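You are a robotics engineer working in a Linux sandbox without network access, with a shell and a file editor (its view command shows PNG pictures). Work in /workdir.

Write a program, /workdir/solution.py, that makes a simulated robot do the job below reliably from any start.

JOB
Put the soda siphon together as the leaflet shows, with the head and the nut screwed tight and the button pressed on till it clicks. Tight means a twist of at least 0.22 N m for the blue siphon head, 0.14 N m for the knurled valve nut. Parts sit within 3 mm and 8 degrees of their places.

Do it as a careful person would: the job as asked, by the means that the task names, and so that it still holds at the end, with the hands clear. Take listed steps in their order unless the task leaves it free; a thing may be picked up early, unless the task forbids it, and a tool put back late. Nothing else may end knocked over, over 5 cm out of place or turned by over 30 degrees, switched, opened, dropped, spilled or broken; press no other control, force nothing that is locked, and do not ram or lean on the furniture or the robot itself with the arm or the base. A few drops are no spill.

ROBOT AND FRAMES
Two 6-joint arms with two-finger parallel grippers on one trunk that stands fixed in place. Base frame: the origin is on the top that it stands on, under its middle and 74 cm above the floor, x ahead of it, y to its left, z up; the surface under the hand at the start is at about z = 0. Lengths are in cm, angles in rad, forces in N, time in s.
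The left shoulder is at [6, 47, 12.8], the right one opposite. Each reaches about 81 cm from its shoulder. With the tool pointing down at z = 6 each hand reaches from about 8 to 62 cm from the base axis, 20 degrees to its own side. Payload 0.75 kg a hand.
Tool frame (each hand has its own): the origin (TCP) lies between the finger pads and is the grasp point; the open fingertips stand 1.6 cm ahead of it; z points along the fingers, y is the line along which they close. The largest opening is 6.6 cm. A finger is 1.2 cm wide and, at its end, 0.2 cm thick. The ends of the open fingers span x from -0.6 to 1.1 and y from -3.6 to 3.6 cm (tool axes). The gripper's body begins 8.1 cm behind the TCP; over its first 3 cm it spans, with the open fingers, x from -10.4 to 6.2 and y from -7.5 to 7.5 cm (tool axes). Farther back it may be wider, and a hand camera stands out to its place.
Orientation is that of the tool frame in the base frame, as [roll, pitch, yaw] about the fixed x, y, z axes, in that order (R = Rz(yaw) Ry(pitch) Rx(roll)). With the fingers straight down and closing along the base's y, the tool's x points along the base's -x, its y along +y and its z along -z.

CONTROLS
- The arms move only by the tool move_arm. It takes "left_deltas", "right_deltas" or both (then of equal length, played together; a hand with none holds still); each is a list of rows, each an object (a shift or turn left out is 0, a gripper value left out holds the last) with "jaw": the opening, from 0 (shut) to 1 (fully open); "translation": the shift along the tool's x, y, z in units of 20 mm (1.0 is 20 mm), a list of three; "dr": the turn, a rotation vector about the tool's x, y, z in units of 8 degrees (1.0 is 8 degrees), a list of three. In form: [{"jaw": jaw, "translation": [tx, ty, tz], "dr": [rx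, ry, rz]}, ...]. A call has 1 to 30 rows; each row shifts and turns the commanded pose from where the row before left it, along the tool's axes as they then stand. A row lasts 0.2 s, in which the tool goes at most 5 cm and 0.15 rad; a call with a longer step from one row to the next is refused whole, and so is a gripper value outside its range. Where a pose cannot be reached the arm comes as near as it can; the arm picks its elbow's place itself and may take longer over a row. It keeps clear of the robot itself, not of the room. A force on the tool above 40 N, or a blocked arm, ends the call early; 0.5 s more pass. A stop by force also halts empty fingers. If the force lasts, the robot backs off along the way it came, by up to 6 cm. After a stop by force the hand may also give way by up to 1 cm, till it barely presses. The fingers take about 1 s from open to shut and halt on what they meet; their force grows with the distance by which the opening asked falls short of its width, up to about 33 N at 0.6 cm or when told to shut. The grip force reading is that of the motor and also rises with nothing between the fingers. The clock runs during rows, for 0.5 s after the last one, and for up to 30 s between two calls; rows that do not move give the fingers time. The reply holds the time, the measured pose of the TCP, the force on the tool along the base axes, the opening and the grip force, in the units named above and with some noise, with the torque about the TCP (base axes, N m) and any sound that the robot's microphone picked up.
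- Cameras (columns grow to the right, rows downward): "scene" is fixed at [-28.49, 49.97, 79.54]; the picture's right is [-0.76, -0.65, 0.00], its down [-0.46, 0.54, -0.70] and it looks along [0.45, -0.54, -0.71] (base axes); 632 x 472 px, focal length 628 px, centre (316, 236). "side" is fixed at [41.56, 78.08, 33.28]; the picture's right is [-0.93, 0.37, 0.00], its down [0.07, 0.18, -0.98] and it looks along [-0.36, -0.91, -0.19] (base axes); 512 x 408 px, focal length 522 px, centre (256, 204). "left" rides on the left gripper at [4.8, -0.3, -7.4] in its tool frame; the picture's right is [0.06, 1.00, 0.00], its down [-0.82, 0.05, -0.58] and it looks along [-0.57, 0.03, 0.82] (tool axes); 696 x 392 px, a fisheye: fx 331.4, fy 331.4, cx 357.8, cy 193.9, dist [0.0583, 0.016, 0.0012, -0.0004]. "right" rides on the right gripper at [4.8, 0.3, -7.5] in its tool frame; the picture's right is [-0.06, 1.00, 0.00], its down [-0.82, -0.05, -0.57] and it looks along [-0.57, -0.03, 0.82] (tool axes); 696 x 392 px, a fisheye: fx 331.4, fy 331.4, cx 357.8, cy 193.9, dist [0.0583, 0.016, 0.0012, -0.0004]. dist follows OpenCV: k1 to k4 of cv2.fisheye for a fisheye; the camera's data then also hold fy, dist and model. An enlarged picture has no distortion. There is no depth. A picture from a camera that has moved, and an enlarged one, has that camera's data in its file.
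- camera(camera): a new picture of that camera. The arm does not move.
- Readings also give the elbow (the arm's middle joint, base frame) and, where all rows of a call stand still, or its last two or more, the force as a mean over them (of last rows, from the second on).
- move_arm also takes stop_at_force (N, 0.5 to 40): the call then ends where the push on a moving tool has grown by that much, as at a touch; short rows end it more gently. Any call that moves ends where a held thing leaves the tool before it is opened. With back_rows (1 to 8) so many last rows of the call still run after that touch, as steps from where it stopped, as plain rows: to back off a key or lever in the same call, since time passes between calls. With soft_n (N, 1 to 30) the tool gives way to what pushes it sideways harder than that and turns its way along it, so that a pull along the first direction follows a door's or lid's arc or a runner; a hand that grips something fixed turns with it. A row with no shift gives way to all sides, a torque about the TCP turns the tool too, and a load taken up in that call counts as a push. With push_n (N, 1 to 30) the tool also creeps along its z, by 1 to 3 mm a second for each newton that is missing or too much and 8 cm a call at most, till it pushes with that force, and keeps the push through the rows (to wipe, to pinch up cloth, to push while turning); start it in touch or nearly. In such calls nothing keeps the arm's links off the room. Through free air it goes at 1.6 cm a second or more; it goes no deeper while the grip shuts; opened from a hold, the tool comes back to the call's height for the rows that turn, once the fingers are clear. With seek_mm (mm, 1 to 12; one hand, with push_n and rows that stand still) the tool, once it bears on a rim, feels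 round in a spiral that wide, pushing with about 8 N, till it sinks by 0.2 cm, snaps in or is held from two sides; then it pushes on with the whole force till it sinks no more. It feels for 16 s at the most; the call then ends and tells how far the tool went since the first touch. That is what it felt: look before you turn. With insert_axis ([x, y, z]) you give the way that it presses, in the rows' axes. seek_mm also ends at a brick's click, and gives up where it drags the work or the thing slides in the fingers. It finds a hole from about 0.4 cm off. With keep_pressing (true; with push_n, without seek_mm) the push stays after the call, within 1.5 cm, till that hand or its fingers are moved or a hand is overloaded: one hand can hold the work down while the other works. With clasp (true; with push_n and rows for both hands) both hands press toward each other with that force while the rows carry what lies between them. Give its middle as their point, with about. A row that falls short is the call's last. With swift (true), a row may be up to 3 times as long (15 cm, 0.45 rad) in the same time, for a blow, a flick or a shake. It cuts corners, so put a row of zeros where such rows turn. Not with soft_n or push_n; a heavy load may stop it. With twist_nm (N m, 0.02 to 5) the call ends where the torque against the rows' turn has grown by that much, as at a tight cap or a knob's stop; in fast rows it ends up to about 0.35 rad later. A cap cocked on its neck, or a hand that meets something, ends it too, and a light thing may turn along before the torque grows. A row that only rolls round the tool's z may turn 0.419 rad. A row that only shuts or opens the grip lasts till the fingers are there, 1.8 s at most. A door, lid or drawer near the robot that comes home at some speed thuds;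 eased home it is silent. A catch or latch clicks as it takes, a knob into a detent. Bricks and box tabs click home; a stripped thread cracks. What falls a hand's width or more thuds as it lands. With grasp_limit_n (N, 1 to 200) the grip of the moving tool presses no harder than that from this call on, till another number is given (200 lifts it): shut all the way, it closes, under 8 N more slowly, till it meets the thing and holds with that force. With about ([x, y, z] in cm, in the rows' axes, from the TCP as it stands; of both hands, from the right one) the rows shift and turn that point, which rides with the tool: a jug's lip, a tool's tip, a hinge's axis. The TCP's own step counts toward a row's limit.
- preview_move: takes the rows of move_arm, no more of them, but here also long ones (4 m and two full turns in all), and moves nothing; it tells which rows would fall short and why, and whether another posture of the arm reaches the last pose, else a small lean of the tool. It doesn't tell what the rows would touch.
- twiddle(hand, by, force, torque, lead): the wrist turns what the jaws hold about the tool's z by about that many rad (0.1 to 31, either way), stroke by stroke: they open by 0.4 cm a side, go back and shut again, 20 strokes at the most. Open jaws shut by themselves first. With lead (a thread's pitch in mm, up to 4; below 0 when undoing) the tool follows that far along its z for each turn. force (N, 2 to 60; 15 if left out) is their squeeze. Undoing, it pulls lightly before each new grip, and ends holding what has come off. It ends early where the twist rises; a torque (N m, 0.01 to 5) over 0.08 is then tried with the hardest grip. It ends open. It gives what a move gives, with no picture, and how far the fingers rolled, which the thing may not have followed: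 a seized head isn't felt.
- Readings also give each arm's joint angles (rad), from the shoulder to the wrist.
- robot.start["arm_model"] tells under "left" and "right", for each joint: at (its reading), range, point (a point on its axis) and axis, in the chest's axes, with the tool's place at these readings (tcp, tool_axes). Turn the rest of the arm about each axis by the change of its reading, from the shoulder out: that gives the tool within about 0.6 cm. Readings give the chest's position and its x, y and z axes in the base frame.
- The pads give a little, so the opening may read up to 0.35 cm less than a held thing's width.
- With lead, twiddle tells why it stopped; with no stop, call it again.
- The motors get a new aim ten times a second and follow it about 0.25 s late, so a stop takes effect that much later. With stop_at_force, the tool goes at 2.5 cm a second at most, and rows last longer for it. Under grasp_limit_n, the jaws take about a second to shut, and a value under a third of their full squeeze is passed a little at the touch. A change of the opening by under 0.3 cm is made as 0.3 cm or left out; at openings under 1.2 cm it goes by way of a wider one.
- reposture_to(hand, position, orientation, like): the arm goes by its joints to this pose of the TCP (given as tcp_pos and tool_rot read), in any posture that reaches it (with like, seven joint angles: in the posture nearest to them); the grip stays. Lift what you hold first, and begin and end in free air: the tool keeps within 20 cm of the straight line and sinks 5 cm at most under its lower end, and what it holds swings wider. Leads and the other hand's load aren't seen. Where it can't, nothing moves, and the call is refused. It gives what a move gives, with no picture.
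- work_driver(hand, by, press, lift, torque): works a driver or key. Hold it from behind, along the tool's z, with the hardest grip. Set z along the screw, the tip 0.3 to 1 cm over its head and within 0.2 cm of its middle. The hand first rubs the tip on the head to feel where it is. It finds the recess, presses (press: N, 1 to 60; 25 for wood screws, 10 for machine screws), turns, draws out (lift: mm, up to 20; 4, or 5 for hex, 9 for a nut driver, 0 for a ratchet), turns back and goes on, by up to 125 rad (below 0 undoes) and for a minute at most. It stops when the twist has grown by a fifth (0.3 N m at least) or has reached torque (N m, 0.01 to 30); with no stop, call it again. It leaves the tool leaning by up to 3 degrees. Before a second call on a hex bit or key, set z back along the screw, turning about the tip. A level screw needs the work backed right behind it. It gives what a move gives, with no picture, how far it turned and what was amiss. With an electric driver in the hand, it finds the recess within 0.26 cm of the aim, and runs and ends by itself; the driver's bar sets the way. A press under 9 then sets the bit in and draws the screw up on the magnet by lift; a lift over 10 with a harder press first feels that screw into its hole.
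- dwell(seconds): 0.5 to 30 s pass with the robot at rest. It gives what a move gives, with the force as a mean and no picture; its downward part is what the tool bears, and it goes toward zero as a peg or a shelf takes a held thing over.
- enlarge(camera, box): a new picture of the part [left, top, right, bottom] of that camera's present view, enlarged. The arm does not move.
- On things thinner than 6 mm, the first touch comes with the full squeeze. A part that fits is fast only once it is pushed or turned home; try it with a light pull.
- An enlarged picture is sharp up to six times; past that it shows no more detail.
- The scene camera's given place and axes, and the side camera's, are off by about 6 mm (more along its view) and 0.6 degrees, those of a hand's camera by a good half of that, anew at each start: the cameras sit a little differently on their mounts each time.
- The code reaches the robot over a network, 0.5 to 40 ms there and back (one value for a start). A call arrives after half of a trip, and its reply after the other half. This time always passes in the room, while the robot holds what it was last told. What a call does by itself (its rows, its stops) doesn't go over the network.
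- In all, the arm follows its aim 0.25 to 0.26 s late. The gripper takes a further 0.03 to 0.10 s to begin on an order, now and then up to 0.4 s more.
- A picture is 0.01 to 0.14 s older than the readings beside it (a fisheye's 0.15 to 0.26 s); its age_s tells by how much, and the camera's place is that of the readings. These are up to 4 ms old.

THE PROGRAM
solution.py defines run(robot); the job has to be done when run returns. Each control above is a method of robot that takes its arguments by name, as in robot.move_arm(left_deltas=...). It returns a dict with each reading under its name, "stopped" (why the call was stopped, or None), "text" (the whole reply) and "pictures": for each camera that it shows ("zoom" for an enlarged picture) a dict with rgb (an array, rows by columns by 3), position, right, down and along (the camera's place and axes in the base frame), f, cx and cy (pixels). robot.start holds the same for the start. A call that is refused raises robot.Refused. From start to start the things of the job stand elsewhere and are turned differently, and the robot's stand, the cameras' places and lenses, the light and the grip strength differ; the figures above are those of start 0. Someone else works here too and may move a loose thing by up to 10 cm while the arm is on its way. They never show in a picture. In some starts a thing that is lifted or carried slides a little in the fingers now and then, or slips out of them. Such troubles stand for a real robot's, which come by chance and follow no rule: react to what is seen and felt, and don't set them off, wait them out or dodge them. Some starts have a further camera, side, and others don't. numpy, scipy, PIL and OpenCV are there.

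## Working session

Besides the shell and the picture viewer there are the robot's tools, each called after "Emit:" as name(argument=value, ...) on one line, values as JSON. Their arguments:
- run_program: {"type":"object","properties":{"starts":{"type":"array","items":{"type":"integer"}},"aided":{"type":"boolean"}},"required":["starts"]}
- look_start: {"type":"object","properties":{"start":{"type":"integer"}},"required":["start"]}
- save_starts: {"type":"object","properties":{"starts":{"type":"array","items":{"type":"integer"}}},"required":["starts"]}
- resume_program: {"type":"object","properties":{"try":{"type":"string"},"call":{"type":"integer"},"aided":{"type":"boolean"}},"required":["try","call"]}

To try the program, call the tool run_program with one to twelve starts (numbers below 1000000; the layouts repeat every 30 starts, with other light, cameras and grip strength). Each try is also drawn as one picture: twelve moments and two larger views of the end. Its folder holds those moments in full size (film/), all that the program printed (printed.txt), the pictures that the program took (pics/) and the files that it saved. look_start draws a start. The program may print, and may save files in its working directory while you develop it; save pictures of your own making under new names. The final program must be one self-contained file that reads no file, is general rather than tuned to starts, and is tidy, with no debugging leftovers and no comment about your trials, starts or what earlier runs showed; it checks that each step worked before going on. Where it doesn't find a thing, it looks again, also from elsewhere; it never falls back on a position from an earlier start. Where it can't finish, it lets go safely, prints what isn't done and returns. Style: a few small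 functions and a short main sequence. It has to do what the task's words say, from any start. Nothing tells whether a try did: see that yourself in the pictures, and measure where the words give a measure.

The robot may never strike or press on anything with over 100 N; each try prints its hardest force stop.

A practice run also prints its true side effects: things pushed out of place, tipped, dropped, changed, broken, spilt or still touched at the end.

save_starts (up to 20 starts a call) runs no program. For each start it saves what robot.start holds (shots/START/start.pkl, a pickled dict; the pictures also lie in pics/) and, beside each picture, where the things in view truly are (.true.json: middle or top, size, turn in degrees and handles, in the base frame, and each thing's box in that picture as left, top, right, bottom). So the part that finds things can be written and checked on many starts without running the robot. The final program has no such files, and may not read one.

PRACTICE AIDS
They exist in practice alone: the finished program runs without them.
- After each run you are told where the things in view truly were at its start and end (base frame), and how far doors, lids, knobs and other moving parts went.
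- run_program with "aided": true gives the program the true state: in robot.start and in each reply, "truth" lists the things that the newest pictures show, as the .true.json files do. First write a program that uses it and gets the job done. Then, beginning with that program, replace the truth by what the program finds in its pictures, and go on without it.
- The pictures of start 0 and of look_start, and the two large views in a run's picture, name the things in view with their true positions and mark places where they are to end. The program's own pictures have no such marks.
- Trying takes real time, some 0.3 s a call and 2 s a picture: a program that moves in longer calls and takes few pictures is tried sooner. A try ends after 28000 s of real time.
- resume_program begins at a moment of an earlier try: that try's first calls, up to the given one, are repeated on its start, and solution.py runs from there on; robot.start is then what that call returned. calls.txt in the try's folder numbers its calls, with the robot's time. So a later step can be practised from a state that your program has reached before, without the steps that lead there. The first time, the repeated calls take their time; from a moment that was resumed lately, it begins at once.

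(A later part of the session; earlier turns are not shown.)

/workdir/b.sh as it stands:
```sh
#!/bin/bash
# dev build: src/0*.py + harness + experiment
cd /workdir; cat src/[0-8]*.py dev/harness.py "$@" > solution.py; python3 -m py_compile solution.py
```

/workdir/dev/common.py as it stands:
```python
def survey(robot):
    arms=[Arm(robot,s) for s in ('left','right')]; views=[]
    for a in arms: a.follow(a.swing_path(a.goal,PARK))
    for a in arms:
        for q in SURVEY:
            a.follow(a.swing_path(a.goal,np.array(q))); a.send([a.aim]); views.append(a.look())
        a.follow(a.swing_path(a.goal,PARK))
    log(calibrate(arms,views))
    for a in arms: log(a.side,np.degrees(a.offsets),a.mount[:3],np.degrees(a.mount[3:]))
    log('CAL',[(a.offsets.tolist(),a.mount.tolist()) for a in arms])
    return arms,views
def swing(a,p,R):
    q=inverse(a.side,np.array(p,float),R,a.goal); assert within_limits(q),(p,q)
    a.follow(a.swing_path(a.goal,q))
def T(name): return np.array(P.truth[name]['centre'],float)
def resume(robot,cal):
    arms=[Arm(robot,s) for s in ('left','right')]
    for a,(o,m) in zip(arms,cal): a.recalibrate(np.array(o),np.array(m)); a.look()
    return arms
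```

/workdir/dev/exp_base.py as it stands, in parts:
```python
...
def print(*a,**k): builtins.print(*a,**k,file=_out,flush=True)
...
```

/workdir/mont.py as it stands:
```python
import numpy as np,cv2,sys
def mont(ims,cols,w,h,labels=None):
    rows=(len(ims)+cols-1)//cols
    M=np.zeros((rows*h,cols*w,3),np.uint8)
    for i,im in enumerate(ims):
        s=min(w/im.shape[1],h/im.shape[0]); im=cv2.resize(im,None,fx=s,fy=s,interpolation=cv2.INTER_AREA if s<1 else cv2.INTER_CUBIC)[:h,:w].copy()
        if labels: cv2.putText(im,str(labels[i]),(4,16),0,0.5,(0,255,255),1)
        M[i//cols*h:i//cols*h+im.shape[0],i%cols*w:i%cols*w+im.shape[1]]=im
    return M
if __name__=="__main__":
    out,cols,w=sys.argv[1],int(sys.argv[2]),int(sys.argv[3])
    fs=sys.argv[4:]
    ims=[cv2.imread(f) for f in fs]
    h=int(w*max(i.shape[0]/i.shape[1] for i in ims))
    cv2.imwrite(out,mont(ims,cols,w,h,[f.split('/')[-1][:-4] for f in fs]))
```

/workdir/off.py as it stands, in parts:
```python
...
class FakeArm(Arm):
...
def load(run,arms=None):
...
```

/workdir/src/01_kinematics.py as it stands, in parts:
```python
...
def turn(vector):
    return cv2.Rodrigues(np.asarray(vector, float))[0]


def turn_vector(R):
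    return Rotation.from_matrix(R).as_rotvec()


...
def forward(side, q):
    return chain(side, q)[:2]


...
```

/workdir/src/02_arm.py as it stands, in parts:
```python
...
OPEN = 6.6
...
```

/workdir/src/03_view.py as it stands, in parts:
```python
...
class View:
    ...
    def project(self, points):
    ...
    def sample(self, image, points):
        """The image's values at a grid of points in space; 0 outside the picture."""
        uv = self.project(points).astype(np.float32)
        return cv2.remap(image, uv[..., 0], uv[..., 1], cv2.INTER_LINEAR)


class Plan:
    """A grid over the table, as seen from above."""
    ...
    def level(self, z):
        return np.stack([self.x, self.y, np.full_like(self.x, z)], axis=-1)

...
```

View /workdir/v/a.jpg

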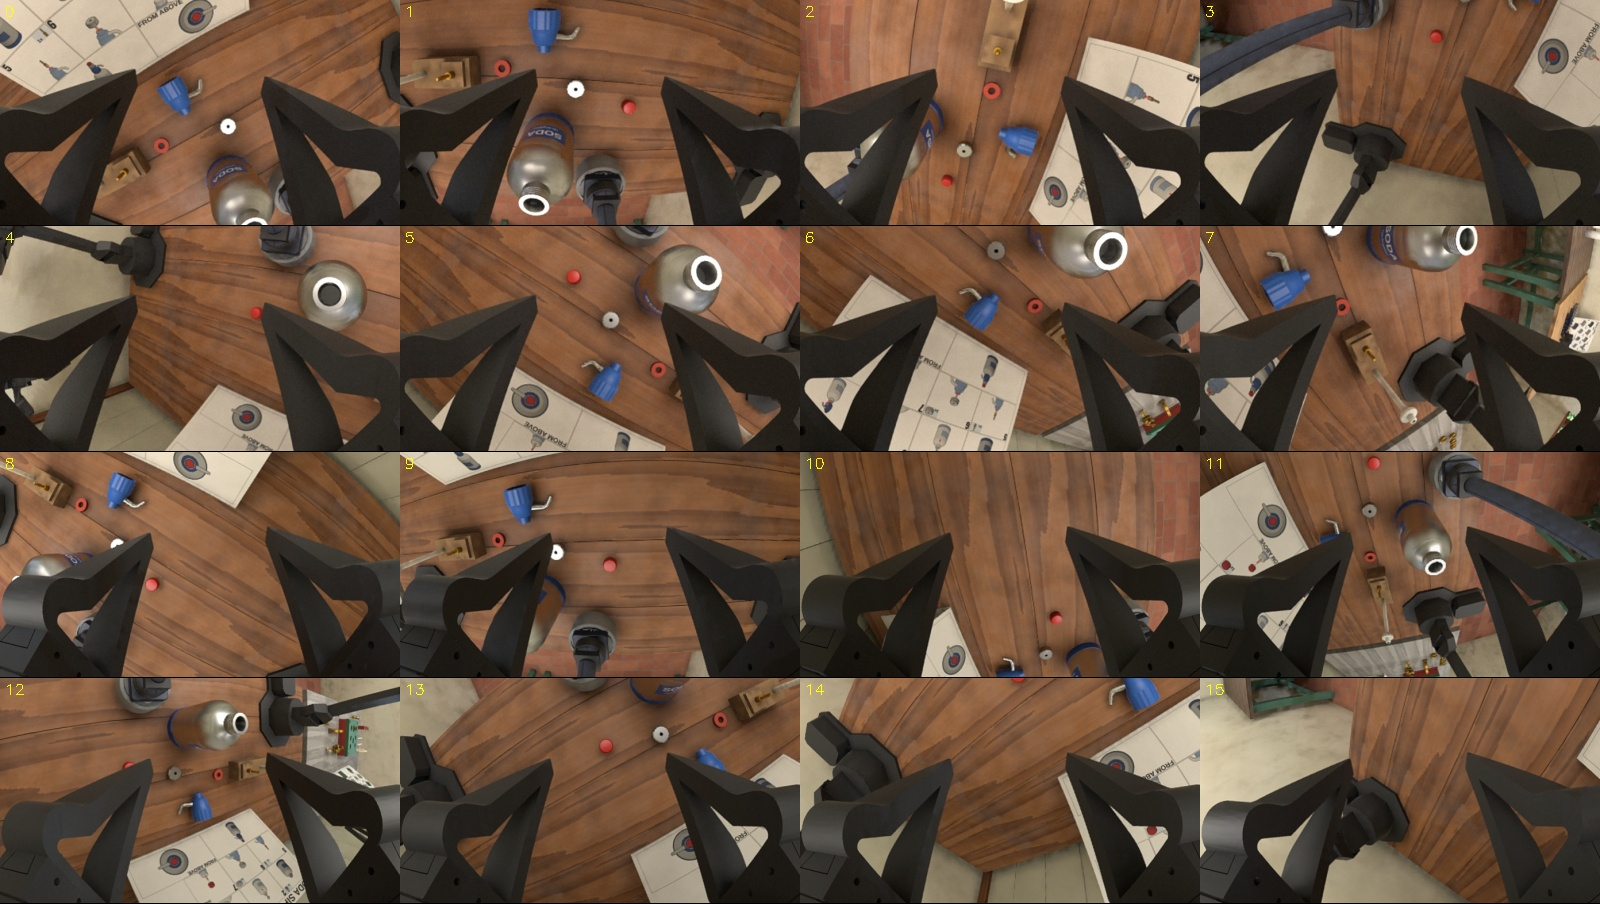

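```bash
cd /workdir; cat > dev/e8.py <<'E'
def experiment(robot):
    arms,views=survey(robot)
E
./b.sh dev/common.py dev/e8.py
```

```text
(no output)
```

Emit:
run_program(starts=[32,33,35,37,43,46,48,52,53,55,57,59], aided=true)

```text
start 32: the program ran to its end; ended at 112 s after 58 calls; force stops 0; side effects: none; picture: runs/012_start32/film.png
truly, at the start (base frame, cm): steel siphon bottle middle [13.7, -2.3, 8.8], turned -41.0 degrees; dip tube middle [4.0, -27.2, 9.2], turned 90.0 degrees; red neck seal middle [3.2, -7.7, 0.5], turned -156.0 degrees; brass valve pin middle [4.0, -20.8, 6.4], turned 90.0 degrees; blue siphon head middle [20.0, 10.2, 1.6], turned 9.0 degrees; knurled valve nut middle [19.3, 20.6, 0.9], turned 25.0 degrees; red thumb button middle [26.8, 20.7, 0.8], turned -82.0 degrees
truly, at the end (base frame, cm): steel siphon bottle middle [13.7, -2.3, 8.8], turned -41.0 degrees; dip tube middle [4.0, -27.2, 9.2], turned 90.0 degrees; red neck seal middle [3.2, -7.7, 0.5], turned -156.0 degrees; brass valve pin middle [4.0, -20.8, 6.4], turned 90.0 degrees; blue siphon head middle [20.0, 10.2, 1.6], turned 9.0 degrees; knurled valve nut middle [19.3, 20.6, 0.9], turned 25.0 degrees; red thumb button middle [26.8, 20.7, 0.8], turned -82.0 degrees

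start 33: the program ran to its end; ended at 107 s after 58 calls; force stops 0; side effects: none; picture: runs/012_start33/film.png
truly, at the start (base frame, cm): steel siphon bottle middle [28.8, -1.1, 8.8], turned 11.0 degrees; dip tube middle [21.0, 22.2, 9.2], turned -90.0 degrees; red neck seal middle [15.3, -1.7, 0.5], turned -81.0 degrees; brass valve pin middle [21.0, 15.8, 6.4], turned -90.0 degrees; blue siphon head middle [1.1, -15.7, 1.6], turned -147.0 degrees; knurled valve nut middle [23.5, -37.7, 0.9], turned 35.0 degrees; red thumb button middle [17.2, -32.4, 0.8], turned -147.0 degrees; leaflet middle [48.2, -5.9, 13.3], turned -83.0 degrees
truly, at the end (base frame, cm): steel siphon bottle middle [28.8, -1.1, 8.8], turned 11.0 degrees; dip tube middle [21.0, 22.2, 9.2], turned -90.0 degrees; red neck seal middle [15.3, -1.7, 0.5], turned -81.0 degrees; brass valve pin middle [21.0, 15.8, 6.4], turned -90.0 degrees; blue siphon head middle [1.1, -15.7, 1.6], turned -147.0 degrees; knurled valve nut middle [23.5, -37.7, 0.9], turned 35.0 degrees; red thumb button middle [17.2, -32.4, 0.8], turned -147.0 degrees; leaflet middle [48.2, -5.9, 13.3], turned -83.0 degrees

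start 35: the program ran to its end; ended at 106 s after 58 calls; force stops 0; side effects: none; picture: runs/012_start35/film.png
truly, at the start (base frame, cm): steel siphon bottle middle [19.3, 28.7, 8.8], turned 120.0 degrees; dip tube middle [9.0, -22.2, 9.2], turned 90.0 degrees; red neck seal middle [21.8, -14.8, 0.5], turned 107.0 degrees; brass valve pin middle [9.0, -15.8, 6.4], turned 90.0 degrees; blue siphon head middle [15.7, -2.3, 1.6], turned 130.0 degrees; knurled valve nut middle [11.7, 6.1, 0.9], turned 12.0 degrees; red thumb button middle [32.6, 25.7, 0.8], turned 175.0 degrees
truly, at the end (base frame, cm): steel siphon bottle middle [19.3, 28.7, 8.8], turned 120.0 degrees; dip tube middle [9.0, -22.2, 9.2], turned 90.0 degrees; red neck seal middle [21.8, -14.8, 0.5], turned 107.0 degrees; brass valve pin middle [9.0, -15.8, 6.4], turned 90.0 degrees; blue siphon head middle [15.7, -2.3, 1.6], turned 130.0 degrees; knurled valve nut middle [11.7, 6.1, 0.9], turned 12.0 degrees; red thumb button middle [32.6, 25.7, 0.8], turned 175.0 degrees

start 37: the program ran to its end; ended at 111 s after 58 calls; force stops 0; side effects: none; picture: runs/012_start37/film.png
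truly, at the start (base frame, cm): steel siphon bottle middle [15.4, 7.6, 8.8], turned -5.0 degrees; dip tube middle [21.0, 32.2, 9.2], turned -90.0 degrees; red neck seal middle [37.7, 24.3, 0.5], turned 114.0 degrees; brass valve pin middle [21.0, 25.8, 6.4], turned -90.0 degrees; blue siphon head middle [25.9, -15.0, 1.6], turned 93.0 degrees; knurled valve nut middle [3.0, -12.9, 0.9], turned 53.0 degrees; red thumb button middle [21.1, -30.7, 0.8], turned -64.0 degrees; leaflet middle [45.1, -1.9, 13.3], turned -86.0 degrees
truly, at the end (base frame, cm): steel siphon bottle middle [15.4, 7.6, 8.8], turned -5.0 degrees; dip tube middle [21.0, 32.2, 9.2], turned -90.0 degrees; red neck seal middle [37.7, 24.3, 0.5], turned 114.0 degrees; brass valve pin middle [21.0, 25.8, 6.4], turned -90.0 degrees; blue siphon head middle [25.9, -15.0, 1.6], turned 93.0 degrees; knurled valve nut middle [3.0, -12.9, 0.9], turned 53.0 degrees; red thumb button middle [21.1, -30.7, 0.8], turned -64.0 degrees; leaflet middle [45.1, -1.9, 13.3], turned -86.0 degrees

start 43: the program ran to its end; ended at 112 s after 58 calls; force stops 0; side effects: none; picture: runs/012_start43/film.png
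truly, at the start (base frame, cm): steel siphon bottle middle [30.0, -16.0, 8.8], turned 144.0 degrees; dip tube middle [14.0, -27.2, 9.2], turned 90.0 degrees; red neck seal middle [18.7, -13.6, 0.5], turned -174.0 degrees; brass valve pin middle [14.0, -20.8, 6.4], turned 90.0 degrees; blue siphon head middle [14.7, 10.1, 1.6], turned -30.0 degrees; knurled valve nut middle [4.0, 22.5, 0.9], turned -144.0 degrees; red thumb button middle [25.1, 25.3, 0.8], turned 96.0 degrees
truly, at the end (base frame, cm): steel siphon bottle middle [30.0, -16.0, 8.8], turned 144.0 degrees; dip tube middle [14.0, -27.2, 9.2], turned 90.0 degrees; red neck seal middle [18.7, -13.6, 0.5], turned -174.0 degrees; brass valve pin middle [14.0, -20.8, 6.4], turned 90.0 degrees; blue siphon head middle [14.7, 10.1, 1.6], turned -30.0 degrees; knurled valve nut middle [4.0, 22.5, 0.9], turned -144.0 degrees; red thumb button middle [25.1, 25.3, 0.8], turned 96.0 degrees

start 46: the program ran to its end; ended at 108 s after 58 calls; force stops 0; side effects: none; picture: runs/012_start46/film.png
truly, at the start (base frame, cm): steel siphon bottle middle [18.1, 3.5, 8.8], turned -4.0 degrees; dip tube middle [16.0, 27.2, 9.2], turned -90.0 degrees; red neck seal middle [7.3, 7.9, 0.5], turned 112.0 degrees; brass valve pin middle [16.0, 20.8, 6.4], turned -90.0 degrees; blue siphon head middle [7.5, -18.5, 1.6], turned 134.0 degrees; knurled valve nut middle [10.1, -31.0, 0.9], turned 159.0 degrees; red thumb button middle [2.4, -29.4, 0.8], turned 36.0 degrees; leaflet middle [38.2, 13.1, 13.3], turned -87.0 degrees
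truly, at the end (base frame, cm): steel siphon bottle middle [18.1, 3.5, 8.8], turned -4.0 degrees; dip tube middle [16.0, 27.2, 9.2], turned -90.0 degrees; red neck seal middle [7.3, 7.9, 0.5], turned 112.0 degrees; brass valve pin middle [16.0, 20.8, 6.4], turned -90.0 degrees; blue siphon head middle [7.5, -18.5, 1.6], turned 134.0 degrees; knurled valve nut middle [10.1, -31.0, 0.9], turned 159.0 degrees; red thumb button middle [2.4, -29.4, 0.8], turned 36.0 degrees; leaflet middle [38.2, 13.1, 13.3], turned -87.0 degrees

start 48: the program ran to its end; ended at 110 s after 58 calls; force stops 0; side effects: none; picture: runs/012_start48/film.png
truly, at the start (base frame, cm): steel siphon bottle middle [15.3, -34.1, 8.8], turned -105.0 degrees; dip tube middle [4.0, -27.2, 9.2], turned 90.0 degrees; red neck seal middle [10.4, 6.4, 0.5], turned -7.0 degrees; brass valve pin middle [4.0, -20.8, 6.4], turned 90.0 degrees; blue siphon head middle [22.3, 23.2, 1.6], turned 24.0 degrees; knurled valve nut middle [24.5, -8.5, 0.9], turned 59.0 degrees; red thumb button middle [12.1, 27.0, 0.8], turned -118.0 degrees
truly, at the end (base frame, cm): steel siphon bottle middle [15.3, -34.1, 8.8], turned -105.0 degrees; dip tube middle [4.0, -27.2, 9.2], turned 90.0 degrees; red neck seal middle [10.4, 6.4, 0.5], turned -7.0 degrees; brass valve pin middle [4.0, -20.8, 6.4], turned 90.0 degrees; blue siphon head middle [22.3, 23.2, 1.6], turned 24.0 degrees; knurled valve nut middle [24.5, -8.5, 0.9], turned 59.0 degrees; red thumb button middle [12.1, 27.0, 0.8], turned -118.0 degrees

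start 52: the program ran to its end; ended at 108 s after 58 calls; force stops 0; side effects: none; picture: runs/012_start52/film.png
truly, at the start (base frame, cm): steel siphon bottle middle [2.8, 27.5, 8.8], turned -67.0 degrees; dip tube middle [4.0, -27.2, 9.2], turned 90.0 degrees; red neck seal middle [25.5, 1.4, 0.5], turned 152.0 degrees; brass valve pin middle [4.0, -20.8, 6.4], turned 90.0 degrees; blue siphon head middle [11.9, 10.7, 1.6], turned -149.0 degrees; knurled valve nut middle [17.8, 38.1, 0.9], turned 13.0 degrees; red thumb button middle [20.7, 18.8, 0.8], turned 9.0 degrees
truly, at the end (base frame, cm): steel siphon bottle middle [2.8, 27.5, 8.8], turned -67.0 degrees; dip tube middle [4.0, -27.2, 9.2], turned 90.0 degrees; red neck seal middle [25.5, 1.4, 0.5], turned 152.0 degrees; brass valve pin middle [4.0, -20.8, 6.4], turned 90.0 degrees; blue siphon head middle [11.9, 10.7, 1.6], turned -149.0 degrees; knurled valve nut middle [17.8, 38.1, 0.9], turned 13.0 degrees; red thumb button middle [20.7, 18.8, 0.8], turned 9.0 degrees

start 53: the program ran to its end; ended at 108 s after 58 calls; force stops 0; side effects: none; picture: runs/012_start53/film.png
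truly, at the start (base frame, cm): steel siphon bottle middle [20.8, -16.0, 8.8], turned -142.0 degrees; dip tube middle [21.0, 32.2, 9.2], turned -90.0 degrees; red neck seal middle [31.8, 20.5, 0.5], turned 54.0 degrees; brass valve pin middle [21.0, 25.8, 6.4], turned -90.0 degrees; blue siphon head middle [2.1, -31.5, 1.6], turned -117.0 degrees; knurled valve nut middle [22.3, 3.0, 0.9], turned -141.0 degrees; red thumb button middle [11.4, -6.1, 0.8], turned 163.0 degrees
truly, at the end (base frame, cm): steel siphon bottle middle [20.8, -16.0, 8.8], turned -142.0 degrees; dip tube middle [21.0, 32.2, 9.2], turned -90.0 degrees; red neck seal middle [31.8, 20.5, 0.5], turned 54.0 degrees; brass valve pin middle [21.0, 25.8, 6.4], turned -90.0 degrees; blue siphon head middle [2.1, -31.5, 1.6], turned -117.0 degrees; knurled valve nut middle [22.3, 3.0, 0.9], turned -141.0 degrees; red thumb button middle [11.4, -6.1, 0.8], turned 163.0 degrees; leaflet middle [46.8, 12.4, 13.3], turned -89.0 degrees

start 55: the program ran to its end; ended at 107 s after 58 calls; force stops 0; side effects: none; picture: runs/012_start55/film.png
truly, at the start (base frame, cm): steel siphon bottle middle [29.3, 31.5, 8.8], turned -5.0 degrees; dip tube middle [21.0, 32.2, 9.2], turned -90.0 degrees; red neck seal middle [5.8, 30.8, 0.5], turned -61.0 degrees; brass valve pin middle [21.0, 25.8, 6.4], turned -90.0 degrees; blue siphon head middle [22.2, 7.0, 1.6], turned -113.0 degrees; knurled valve nut middle [7.7, 8.5, 0.9], turned -4.0 degrees; red thumb button middle [11.1, -2.2, 0.8], turned 62.0 degrees
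truly, at the end (base frame, cm): steel siphon bottle middle [29.3, 31.5, 8.8], turned -5.0 degrees; dip tube middle [21.0, 32.2, 9.2], turned -90.0 degrees; red neck seal middle [5.8, 30.8, 0.5], turned -61.0 degrees; brass valve pin middle [21.0, 25.8, 6.4], turned -90.0 degrees; blue siphon head middle [22.2, 7.0, 1.6], turned -113.0 degrees; knurled valve nut middle [7.7, 8.5, 0.9], turned -4.0 degrees; red thumb button middle [11.1, -2.2, 0.8], turned 62.0 degrees

start 57: the program ran to its end; ended at 107 s after 58 calls; force stops 0; side effects: none; picture: runs/012_start57/film.png
truly, at the start (base frame, cm): steel siphon bottle middle [31.8, -33.9, 8.8], turned -171.0 degrees; dip tube middle [21.0, 22.2, 9.2], turned -90.0 degrees; red neck seal middle [4.0, 22.5, 0.5], turned 14.0 degrees; brass valve pin middle [21.0, 15.8, 6.4], turned -90.0 degrees; blue siphon head middle [20.1, -7.3, 1.6], turned -175.0 degrees; knurled valve nut middle [7.5, -9.2, 0.9], turned -69.0 degrees; red thumb button middle [19.7, -20.8, 0.8], turned -177.0 degrees; leaflet middle [47.9, -3.7, 13.3], turned -94.0 degrees
truly, at the end (base frame, cm): steel siphon bottle middle [31.8, -33.9, 8.8], turned -171.0 degrees; dip tube middle [21.0, 22.2, 9.2], turned -90.0 degrees; red neck seal middle [4.0, 22.5, 0.5], turned 14.0 degrees; brass valve pin middle [21.0, 15.8, 6.4], turned -90.0 degrees; blue siphon head middle [20.1, -7.3, 1.6], turned -175.0 degrees; knurled valve nut middle [7.5, -9.2, 0.9], turned -69.0 degrees; red thumb button middle [19.7, -20.8, 0.8], turned -177.0 degrees; leaflet middle [47.9, -3.7, 13.3], turned -94.0 degrees

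start 59: the program ran to its end; ended at 108 s after 58 calls; force stops 0; side effects: none; picture: runs/012_start59/film.png
truly, at the start (base frame, cm): steel siphon bottle middle [10.2, -11.6, 8.8], turned 164.0 degrees; dip tube middle [16.0, 22.2, 9.2], turned -90.0 degrees; red neck seal middle [11.5, -1.7, 0.5], turned -146.0 degrees; brass valve pin middle [16.0, 15.8, 6.4], turned -90.0 degrees; blue siphon head middle [16.1, -29.5, 1.6], turned 175.0 degrees; knurled valve nut middle [-5.1, -24.1, 0.9], turned 78.0 degrees; red thumb button middle [24.0, -13.4, 0.8], turned -89.0 degrees; leaflet middle [40.4, -3.4, 13.3], turned -88.0 degrees
truly, at the end (base frame, cm): steel siphon bottle middle [10.2, -11.6, 8.8], turned 164.0 degrees; dip tube middle [16.0, 22.2, 9.2], turned -90.0 degrees; red neck seal middle [11.5, -1.7, 0.5], turned -146.0 degrees; brass valve pin middle [16.0, 15.8, 6.4], turned -90.0 degrees; blue siphon head middle [16.1, -29.5, 1.6], turned 175.0 degrees; knurled valve nut middle [-5.1, -24.1, 0.9], turned 78.0 degrees; red thumb button middle [24.0, -13.4, 0.8], turned -89.0 degrees; leaflet middle [40.4, -3.4, 13.3], turned -88.0 degrees
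```

```bash
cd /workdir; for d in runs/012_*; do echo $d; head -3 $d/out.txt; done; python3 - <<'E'
from off import *
ims=[]
for run in sorted(glob.glob('runs/012_*'))[:6]:
  arms,views,truth=load(run)
  for k in (0,8):
    vs=views[k:k+8]
    red=np.array([v.rgb[...,0] for v in vs])
    m=np.sort(red,axis=0)[-3]
    for box in ((200,100,280,180),(420,100,500,180)):
        ims.append(cv2.resize(cv2.cvtColor(m,8)[box[1]:box[3],box[0]:box[2]],None,fx=2,fy=2,interpolation=cv2.INTER_NEAREST))
cv2.imwrite('v/a.jpg',mont(ims,8,160,160))
E
```

```text
runs/012_start32
(84, np.float64(0.09588711626877806))
left [ 0.51  0.91 -0.83 -2.86  1.71 -1.61] [ 0.13  0.01 -1.01] [-0.22 -0.14  0.06]
right [ 2.85  1.69 -1.12 -7.75  0.64 -2.35] [-0.1   0.05 -0.2 ] [ 0.01 -0.22 -0.06]
runs/012_start33
(102, np.float64(0.08384040126296521))
left [-0.84  0.09 -0.05  1.34  2.02  2.16] [-0.52 -0.09  0.37] [-0.02 -0.06 -0.06]
right [ 1.41  0.2   0.1  -2.54 -0.35 -6.34] [ 0.46  0.47 -0.2 ] [ 0.05 -0.08 -0.23]
runs/012_start35
(113, np.float64(0.07473113039282317))
left [-0.68  0.22 -0.14  1.15  1.32 -1.85] [0.19 0.12 0.2 ] [-0.17 -0.21  0.03]
right [ 1.96  0.63 -0.49 -4.68 -0.77  1.98] [-0.33 -0.06  0.65] [-0.21  0.28  0.06]
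runs/012_start37
(81, np.float64(0.10672409491216618))
left [-0.46 -0.07 -0.6   1.8  -0.7   1.92] [-0.03 -0.02  0.14] [ 0.03  0.02 -0.05]
right [ 0.38  0.2  -0.36 -1.88 -0.17 -3.33] [-0.39 -0.26  0.24] [ 0.27 -0.03 -0.08]
runs/012_start43
(113, np.float64(0.0730001568602858))
left [-0.5  -0.32  0.27 -0.13  1.76 -2.38] [ 0.05  0.22 -0.02] [ 0.5  -0.13  0.05]
right [ 0.26 -0.35  0.21  1.2  -0.91 -2.66] [ 0.09 -0.21  0.35] [ 0.14  0.24 -0.06]
runs/012_start46
(66, np.float64(0.09863163695813496))
left [ 0.98  0.43 -1.05 -4.04  1.39  2.09] [-0.09  0.19  0.69] [ 0.15  0.05 -0.08]
right [ 1.38  0.34 -0.37 -2.86 -0.66  3.17] [-0.05  0.03  0.31] [-0.35  0.01  0.1 ]
runs/012_start48
(102, np.float64(0.08732077288964303))
left [-0.32 -0.11 -0.31  0.13  0.83  5.29] [-0.43  0.21  0.21] [ 0.11 -0.22 -0.17]
right [ 0.37  0.57 -0.83 -0.67 -0.02  7.14] [-0.11 -0.13 -0.19] [ 0.16 -0.09  0.22]
runs/012_start52
(102, np.float64(0.11088180108245844))
left [-0.91 -0.86  0.64  2.83  0.5  -0.71] [-0.18  0.01  0.52] [-0.15 -0.07  0.04]
right [ 0.19 -0.37  0.01 -0.43  0.68 -0.65] [ 0.11 -0.1  -0.5 ] [ 0.3   0.13 -0.01]
runs/012_start53
(106, np.float64(0.1080493581378764))
left [ 0.13 -0.55  0.37  1.31 -1.77  0.84] [ 0.56  0.25 -0.78] [ 0.2   0.28 -0.02]
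right [-1.04 -0.61 -0.33  1.98  0.01 -4.13] [-0.62  0.12  0.49] [-0.26 -0.07 -0.11]
runs/012_start55
(105, np.float64(0.09497165296326415))
left [-0.35 -0.76  0.47  1.07  1.31 -4.05] [-0.71  0.16  0.39] [ 0.4  -0.44  0.15]
right [-0.76 -0.7   0.33  2.91  0.63  2.9 ] [-0.14 -0.13  0.11] [ 0.04 -0.22  0.12]
runs/012_start57
(112, np.float64(0.09278017371214639))
left [ 0.72 -0.75  0.62  0.83 -4.58  1.29] [ 0.12  0.46 -0.05] [ 0.4  -0.21 -0.11]
right [-2.35 -0.71  0.11  4.18  1.4   0.7 ] [-0.04  0.1   0.35] [ 0.05 -0.03  0.  ]
runs/012_start59
(108, np.float64(0.09081742192935646))
left [ 0.09 -0.21  0.37  0.23 -1.7  -0.43] [-0.18  0.21  0.48] [ 0.29 -0.18 -0.  ]
right [ 0.6  -0.07  0.05 -2.38 -1.17 -1.61] [-0.09  0.23 -0.03] [ 0.21 -0.04 -0.07]
```

View /workdir/v/a.jpg

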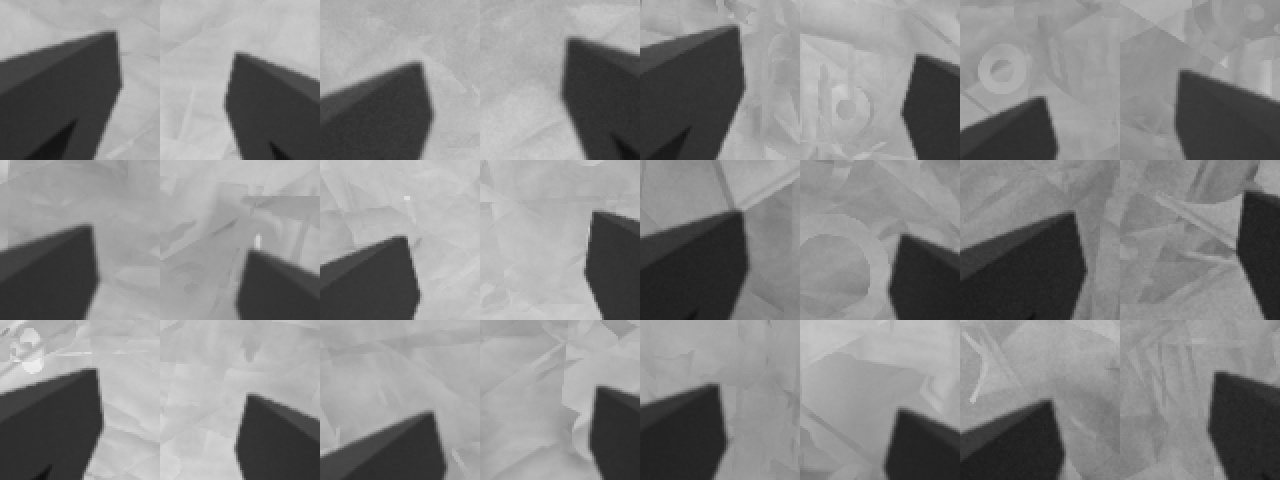

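```bash
cd /workdir; cat > /tmp/tips.py <<'E'
def fingertips(views):
    """From the camera to midway between the open fingertips' outer corners, in the tool's axes."""
    red = np.sort([view.rgb[..., 0] for view in views], axis=0)[-3]
    view, rays = views[0], []
    for side in (-1, 1):
        tip = view.project(view.tool[0] + view.tool[1] @ [-0.3, side * OPEN / 2, 1.6])
        low = np.round(tip).astype(int) - [50, 45]
        patch = cv2.resize(red[low[1]:low[1] + 110, low[0]:low[0] + 100], None, fx=4, fy=4, interpolation=cv2.INTER_CUBIC)
        dark = ndimage.label(patch < cv2.threshold(patch, 0, 1, cv2.THRESH_OTSU)[0])[0]
        finger = np.argwhere(dark == np.argmax(np.bincount(dark[-1])[1:]) + 1)[:, ::-1] / 4 - 0.375 + low
        ways = np.array([[0.0, -1.0], [-0.8 * side, -0.6]])
        rays.append(view.rays(np.linalg.solve(ways, (finger @ ways.T).max(axis=0))) @ view.tool[1])
    reach = np.linalg.lstsq(np.c_[-rays[0], rays[1]], [0, OPEN, 0], rcond=None)[0]
    return reach @ rays / 2
E
python3 - <<'E'
from off import *
exec(open('/tmp/tips.py').read())
A=[];B=[]
for run in sorted(glob.glob('runs/012_*')):
  arms,views,truth=load(run)
  cal=eval([l for l in open(run+'/out.txt') if l.startswith('CAL')][0][4:])
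  for k in (0,1):
    vs=views[8*k:8*k+8]; m=np.array(cal[k][1])
    v=fingertips(vs); c=vs[0].on_tool[0]
    A.append(c+v);B.append(c+m[:3]+turn(m[3:])@v)
    print(run[-2:],k,c,c+v,B[-1],'f',vs[0].focal)
print(np.mean(A,0),np.std(A,0),np.mean(B,0),np.std(B,0))
E
```

```text
32 0 [ 4.67 -0.29 -7.41] [ 0.65 -0.05  2.54] [ 0.75 -0.01  1.51] f [331.4 331.4]
32 1 [ 4.81  0.31 -7.41] [0.96 0.01 1.8 ] [0.83 0.07 1.58] f [331.4 331.4]
33 0 [ 4.71 -0.35 -7.48] [1.28 0.04 1.15] [ 0.74 -0.03  1.52] f [331.4 331.4]
33 1 [ 4.79  0.37 -7.41] [ 0.4  -0.31  1.79] [0.84 0.17 1.58] f [331.4 331.4]
35 0 [ 4.8  -0.37 -7.42] [ 0.66 -0.19  1.35] [ 0.83 -0.04  1.54] f [331.4 331.4]
35 1 [ 4.75  0.32 -7.45] [1.06 0.1  0.86] [0.77 0.07 1.53] f [331.4 331.4]
37 0 [ 4.86 -0.31 -7.36] [0.93 0.04 1.48] [0.91 0.02 1.62] f [331.4 331.4]
37 1 [ 4.72  0.25 -7.44] [1.15 0.34 1.36] [0.75 0.04 1.59] f [331.4 331.4]
43 0 [ 4.74 -0.3  -7.49] [ 0.75 -0.11  1.56] [0.77 0.03 1.53] f [331.4 331.4]
43 1 [ 4.79  0.34 -7.41] [0.69 0.36 1.23] [0.82 0.13 1.6 ] f [331.4 331.4]
46 0 [ 4.74 -0.2  -7.45] [ 0.83 -0.03  0.89] [0.75 0.14 1.58] f [331.4 331.4]
46 1 [ 4.82  0.25 -7.4 ] [ 0.9  -0.04  1.32] [0.85 0.03 1.63] f [331.4 331.4]
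48 0 [ 4.82 -0.33 -7.36] [ 1.27 -0.19  1.5 ] [0.8  0.02 1.7 ] f [331.4 331.4]
48 1 [ 4.72  0.25 -7.48] [0.86 0.19 1.67] [0.73 0.01 1.46] f [331.4 331.4]
52 0 [ 4.83 -0.26 -7.39] [1.08 0.01 1.12] [0.88 0.04 1.63] f [331.4 331.4]
52 1 [ 4.72  0.21 -7.46] [0.66 0.13 1.98] [ 0.79 -0.02  1.49] f [331.4 331.4]
53 0 [ 4.81 -0.32 -7.3 ] [ 0.32 -0.19  2.34] [0.93 0.03 1.59] f [331.4 331.4]
53 1 [ 4.69  0.27 -7.49] [ 1.34 -0.12  1.1 ] [0.71 0.05 1.59] f [331.4 331.4]
55 0 [ 4.85 -0.31 -7.35] [ 1.32 -0.07  1.44] [0.55 0.02 1.8 ] f [331.4 331.4]
55 1 [ 4.7   0.25 -7.47] [0.9  0.16 1.49] [0.73 0.02 1.59] f [331.4 331.4]
57 0 [ 4.7  -0.28 -7.48] [ 0.64 -0.38  1.64] [0.72 0.03 1.57] f [331.4 331.4]
57 1 [ 4.86  0.34 -7.4 ] [0.91 0.03 1.29] [0.87 0.12 1.64] f [331.4 331.4]
59 0 [ 4.82 -0.17 -7.4 ] [ 1.07 -0.    1.11] [0.87 0.17 1.57] f [331.4 331.4]
59 1 [ 4.79  0.18 -7.4 ] [ 0.89 -0.23  1.66] [ 0.8  -0.03  1.63] f [331.4 331.4]
[ 0.9  -0.02  1.49] [0.27 0.18 0.4 ] [0.79 0.04 1.59] [0.08 0.06 0.07]
```

```bash
cd /workdir; python3 - <<'E'
from off import *
np.set_printoptions(precision=3)
for run in sorted(glob.glob('runs/012_*'))[:4]:
  arms,views,truth=load(run)
  for k in (0,1):
    vs=views[8*k:8*k+8]
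    c=np.array([v.on_tool[0] for v in vs]); r=np.array([np.degrees(turn_vector(v.on_tool[1]@vs[0].on_tool[1].T)) for v in vs])
    print(run[-2:],k,c.mean(0),c.std(0),r.std(0), np.degrees(turn_vector(vs[0].on_tool[1])))
log=pickle.load(open(run+'/log.pkl','rb'))
for n,k,r in log[8:11]: print(n,r.keys(), r['text'][:600])
E
```

```text
32 0 [ 4.766 -0.282 -7.377] [0.053 0.059 0.033] [0.059 0.084 0.028] [-27.898 -26.436  83.593]
32 1 [ 4.778  0.281 -7.444] [0.044 0.059 0.03 ] [0.068 0.043 0.031] [-26.799 -28.467  90.155]
33 0 [ 4.787 -0.256 -7.445] [0.072 0.067 0.042] [0.071 0.079 0.041] [-27.984 -26.387  83.739]
33 1 [ 4.77   0.28  -7.441] [0.065 0.057 0.027] [0.096 0.077 0.028] [-26.912 -28.387  90.263]
35 0 [ 4.784 -0.286 -7.443] [0.047 0.052 0.024] [0.042 0.027 0.02 ] [-28.096 -26.51   83.679]
35 1 [ 4.792  0.286 -7.444] [0.05  0.048 0.024] [0.034 0.031 0.024] [-26.867 -28.543  90.192]
37 0 [ 4.782 -0.298 -7.422] [0.058 0.069 0.034] [0.091 0.1   0.042] [-28.202 -26.556  83.721]
37 1 [ 4.812  0.283 -7.411] [0.064 0.056 0.027] [0.077 0.09  0.056] [-26.839 -28.649  90.328]
camera dict_keys(['stopped', 'text', 'taken', 'truth', 'pictures']) taken
move_arm dict_keys(['stopped', 'text', 'time_s', 'left_tcp_pos', 'left_tool_rot', 'left_force', 'left_moment', 'left_opening', 'left_gripper_force', 'left_joint angles', 'left_elbow', 'right_tcp_pos', 'right_tool_rot', 'right_force', 'right_moment', 'right_opening', 'right_gripper_force', 'right_joint angles', 'right_elbow', "left joints allow a turn about the tool's z of", 'chest position', 'chest axes', 'truth', 'pictures']) time_s: 22.4
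left_tcp_pos: [23.87, 5.57, 24.75]
left_tool_rot: [3.018, -0.267, 0.073]
left_force: [-4.8, 13.7, -6.7]
left_moment: [-0.09, -0.18, -0.08]
left_opening: 6.61
left_gripper_force: 0.0
left_joint angles: [1.264, 0.187, 0.0, 1.295, -0.229, 1.477, -1.822]
left_elbow: [9.4, 36.1, 41.19]
right_tcp_pos: [33.79, -38.51, 31.52]
right_tool_rot: [3.14, 0.094, -2.847]
right_force: [6.6, 3.1, 3.3]
right_moment: [-0.08, 0.09, -0.07]
right_opening: 6.61
right_gripper_force: 0.1
right_joint angles: [0.297, -0.251, 0.0, 1.552, 0.002, 1.749, 0.0]
right_elbow: [4.41, -47.51, 43.31]
left joints allow 
move_arm dict_keys(['stopped', 'text', 'time_s', 'left_tcp_pos', 'left_tool_rot', 'left_force', 'left_mean force', 'left_moment', 'left_opening', 'left_gripper_force', 'left_joint angles', 'left_elbow', 'right_tcp_pos', 'right_tool_rot', 'right_force', 'right_mean force', 'right_moment', 'right_opening', 'right_gripper_force', 'right_joint angles', 'right_elbow', "left joints allow a turn about the tool's z of", 'chest position', 'chest axes', 'truth', 'pictures']) time_s: 23.1
left_tcp_pos: [23.86, 5.56, 24.76]
left_tool_rot: [3.018, -0.265, 0.073]
left_force: [-4.2, 13.0, -5.8]
left_mean force: [-4.13, 13.13, -6.59]
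left_moment: [-0.13, -0.15, -0.07]
left_opening: 6.61
left_gripper_force: 0.0
left_joint angles: [1.264, 0.187, 0.0, 1.295, -0.229, 1.477, -1.822]
left_elbow: [9.4, 36.1, 41.19]
right_tcp_pos: [33.78, -38.51, 31.52]
right_tool_rot: [3.14, 0.094, -2.847]
right_force: [6.1, 2.1, 3.1]
right_mean force: [5.98, 2.45, 3.53]
right_moment: [-0.1, 0.06, -0.04]
right_opening: 6.61
right_gripper_force: 0.1
right_joint angles: [0.297, -0.253, 0.0, 1.55
```

```bash
cd /workdir; python3 - <<'E'
from off import *
np.set_printoptions(precision=3)
run='runs/012_start33'
arms,views,truth=load(run)
for v in views[:8]: print(v.picture['position'],v.picture['along'],v.picture.get('age_s'),v.on_tool[0], np.degrees(turn_vector(v.on_tool[1]@views[0].on_tool[1].T)))
log=pickle.load(open(run+'/log.pkl','rb'))
for n,k,r in log[1:22]:
    if 'left_tcp_pos' in r:
        q=np.delete(r['left_joint angles'],2); p,R=forward('left',q); print(n,r['left_tcp_pos'],q,p-r['left_tcp_pos'],r['chest position'])
E
```

```text
[25.5   9.33 36.96] [-0.052 -0.01  -0.999] 0.211 [ 4.71  -0.347 -7.483] [0. 0. 0.]
[26.8   7.17 33.08] [-0.329 -0.161 -0.931] 0.231 [ 4.762 -0.359 -7.406] [ 0.014 -0.011 -0.092]
[20.78 28.63 32.47] [ 0.107 -0.355 -0.928] 0.222 [ 4.885 -0.271 -7.402] [-0.054 -0.11  -0.106]
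[13.66 10.84 38.9 ] [-0.006 -0.688 -0.726] 0.239 [ 4.916 -0.273 -7.425] [-0.119 -0.137 -0.068]
[ 9.49 11.53 39.35] [ 0.318 -0.541 -0.779] 0.231 [ 4.809 -0.173 -7.536] [-0.029 -0.152 -0.011]
[18.24  4.02 35.26] [ 0.109  0.096 -0.989] 0.217 [ 4.755 -0.196 -7.442] [-0.016 -0.211 -0.021]
[14.23  0.7  33.13] [ 0.415  0.48  -0.772] 0.236 [ 4.749 -0.181 -7.434] [ 0.087 -0.235 -0.063]
[26.    6.56 31.93] [-0.339  0.599 -0.725] 0.23 [ 4.709 -0.249 -7.429] [ 0.121 -0.139 -0.114]
reposture_to [39.68, 47.06, 30.27] [-0.003 -0.038  1.367  0.002  1.826 -0.005] [ 0.035  0.002 -0.078] [-0.01, -0.0, 12.8]
reposture_to [39.68, 47.06, 30.25] [-0.003 -0.038  1.367  0.002  1.826 -0.005] [ 0.035  0.002 -0.058] [-0.01, -0.0, 12.8]
move_arm [34.01, 38.35, 31.37] [ 0.302 -0.244  1.548 -0.005  1.745  0.005] [ 0.053  0.011 -0.014] [-0.01, -0.0, 12.8]
move_arm [33.98, 38.34, 31.35] [ 0.304 -0.244  1.55  -0.005  1.745  0.005] [ 0.043 -0.028 -0.055] [-0.01, -0.0, 12.8]
move_arm [30.46, 15.46, 28.56] [ 1.052 -0.11   1.576 -0.295  1.311 -1.876] [ 0.03  -0.019  0.   ] [-0.01, -0.0, 12.8]
move_arm [25.35, 9.01, 28.13] [ 1.264 -0.07   1.58  -0.382  1.201 -2.379] [-0.009 -0.043  0.006] [-0.01, -0.0, 12.8]
move_arm [25.37, 8.97, 28.12] [ 1.264 -0.07   1.581 -0.382  1.197 -2.379] [-0.022 -0.061  0.009] [-0.01, -0.0, 12.8]
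move_arm [24.24, 5.7, 24.77] [ 1.255  0.188  1.292 -0.229  1.477 -1.824] [ 0.033 -0.072 -0.042] [-0.01, -0.0, 12.8]
move_arm [24.23, 5.7, 24.78] [ 1.255  0.19   1.288 -0.229  1.482 -1.822] [ 0.042 -0.063 -0.026] [-0.01, -0.0, 12.8]
move_arm [21.63, 25.65, 24.15] [ 1.012 -0.176  1.74  -0.099  1.791 -0.4  ] [ 0.011 -0.026 -0.01 ] [-0.01, -0.0, 12.8]
move_arm [21.65, 25.7, 24.14] [ 1.011 -0.176  1.74  -0.099  1.791 -0.4  ] [ 0.013 -0.061  0.   ] [-0.01, -0.0, 12.8]
move_arm [13.52, 4.91, 32.27] [ 1.309  0.223  0.972  0.188  1.827 -0.077] [ 0.027 -0.046 -0.069] [-0.01, -0.0, 12.8]
move_arm [13.51, 4.88, 32.28] [ 1.309  0.223  0.97   0.188  1.827 -0.077] [ 0.041 -0.033 -0.019] [-0.01, -0.0, 12.8]
move_arm [11.95, 6.5, 32.38] [ 1.183 -0.168  1.609  0.553  1.206  1.082] [ 0.008 -0.037  0.042] [-0.01, -0.0, 12.8]
move_arm [11.96, 6.49, 32.39] [ 1.182 -0.168  1.611  0.555  1.204  1.082] [ 0.02  -0.04  -0.009] [-0.01, -0.0, 12.8]
move_arm [18.89, 4.58, 26.46] [1.07  0.258 1.182 0.475 1.677 1.644] [-0.029 -0.021 -0.082] [-0.01, -0.0, 12.8]
```

```bash
cd /workdir
cat >> off.py <<'E'
def loadcal(run):
    arms=[FakeArm('left'),FakeArm('right')]
    cal=eval([l for l in open(run+'/out.txt') if l.startswith('CAL')][0][4:])
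    for a,(o,m) in zip(arms,cal): a.offsets=np.array(o);a.mount=np.array(m)
    return load(run,arms)
E
python3 - <<'E'
from off import *
plan=Plan(0.25)
ims=[]
for run in sorted(glob.glob('runs/012_*')):
  arms,views,truth=loadcal(run)
  S=[]
  for k in (0,1):
    vs=views[8*k:8*k+8]
    red=np.sort([v.rgb[...,0] for v in vs],axis=0)[-2]
    ok=cv2.erode((red>0.55*np.median(red[:100])).astype(np.uint8),np.ones((7,7)))
    for v in vs:
        t=plan.level(0.0); s=v.sample(v.rgb,t).astype(np.float32); m=(v.sample(ok,t)>0)&(np.linalg.norm(t-v.c,axis=-1)<2*v.c[2])
        s[~m]=np.nan; S.append(s)
  S=np.array(S); med=np.nan_to_num(np.nanmedian(S,axis=0))
  ims.append(np.ascontiguousarray(np.uint8(med[...,::-1]).transpose(1,0,2)[::-1,::-1]))
cv2.imwrite('v/a.jpg',mont(ims,4,384,264))
E
```

```text
<stdin>:14: RuntimeWarning: All-NaN slice encountered
```

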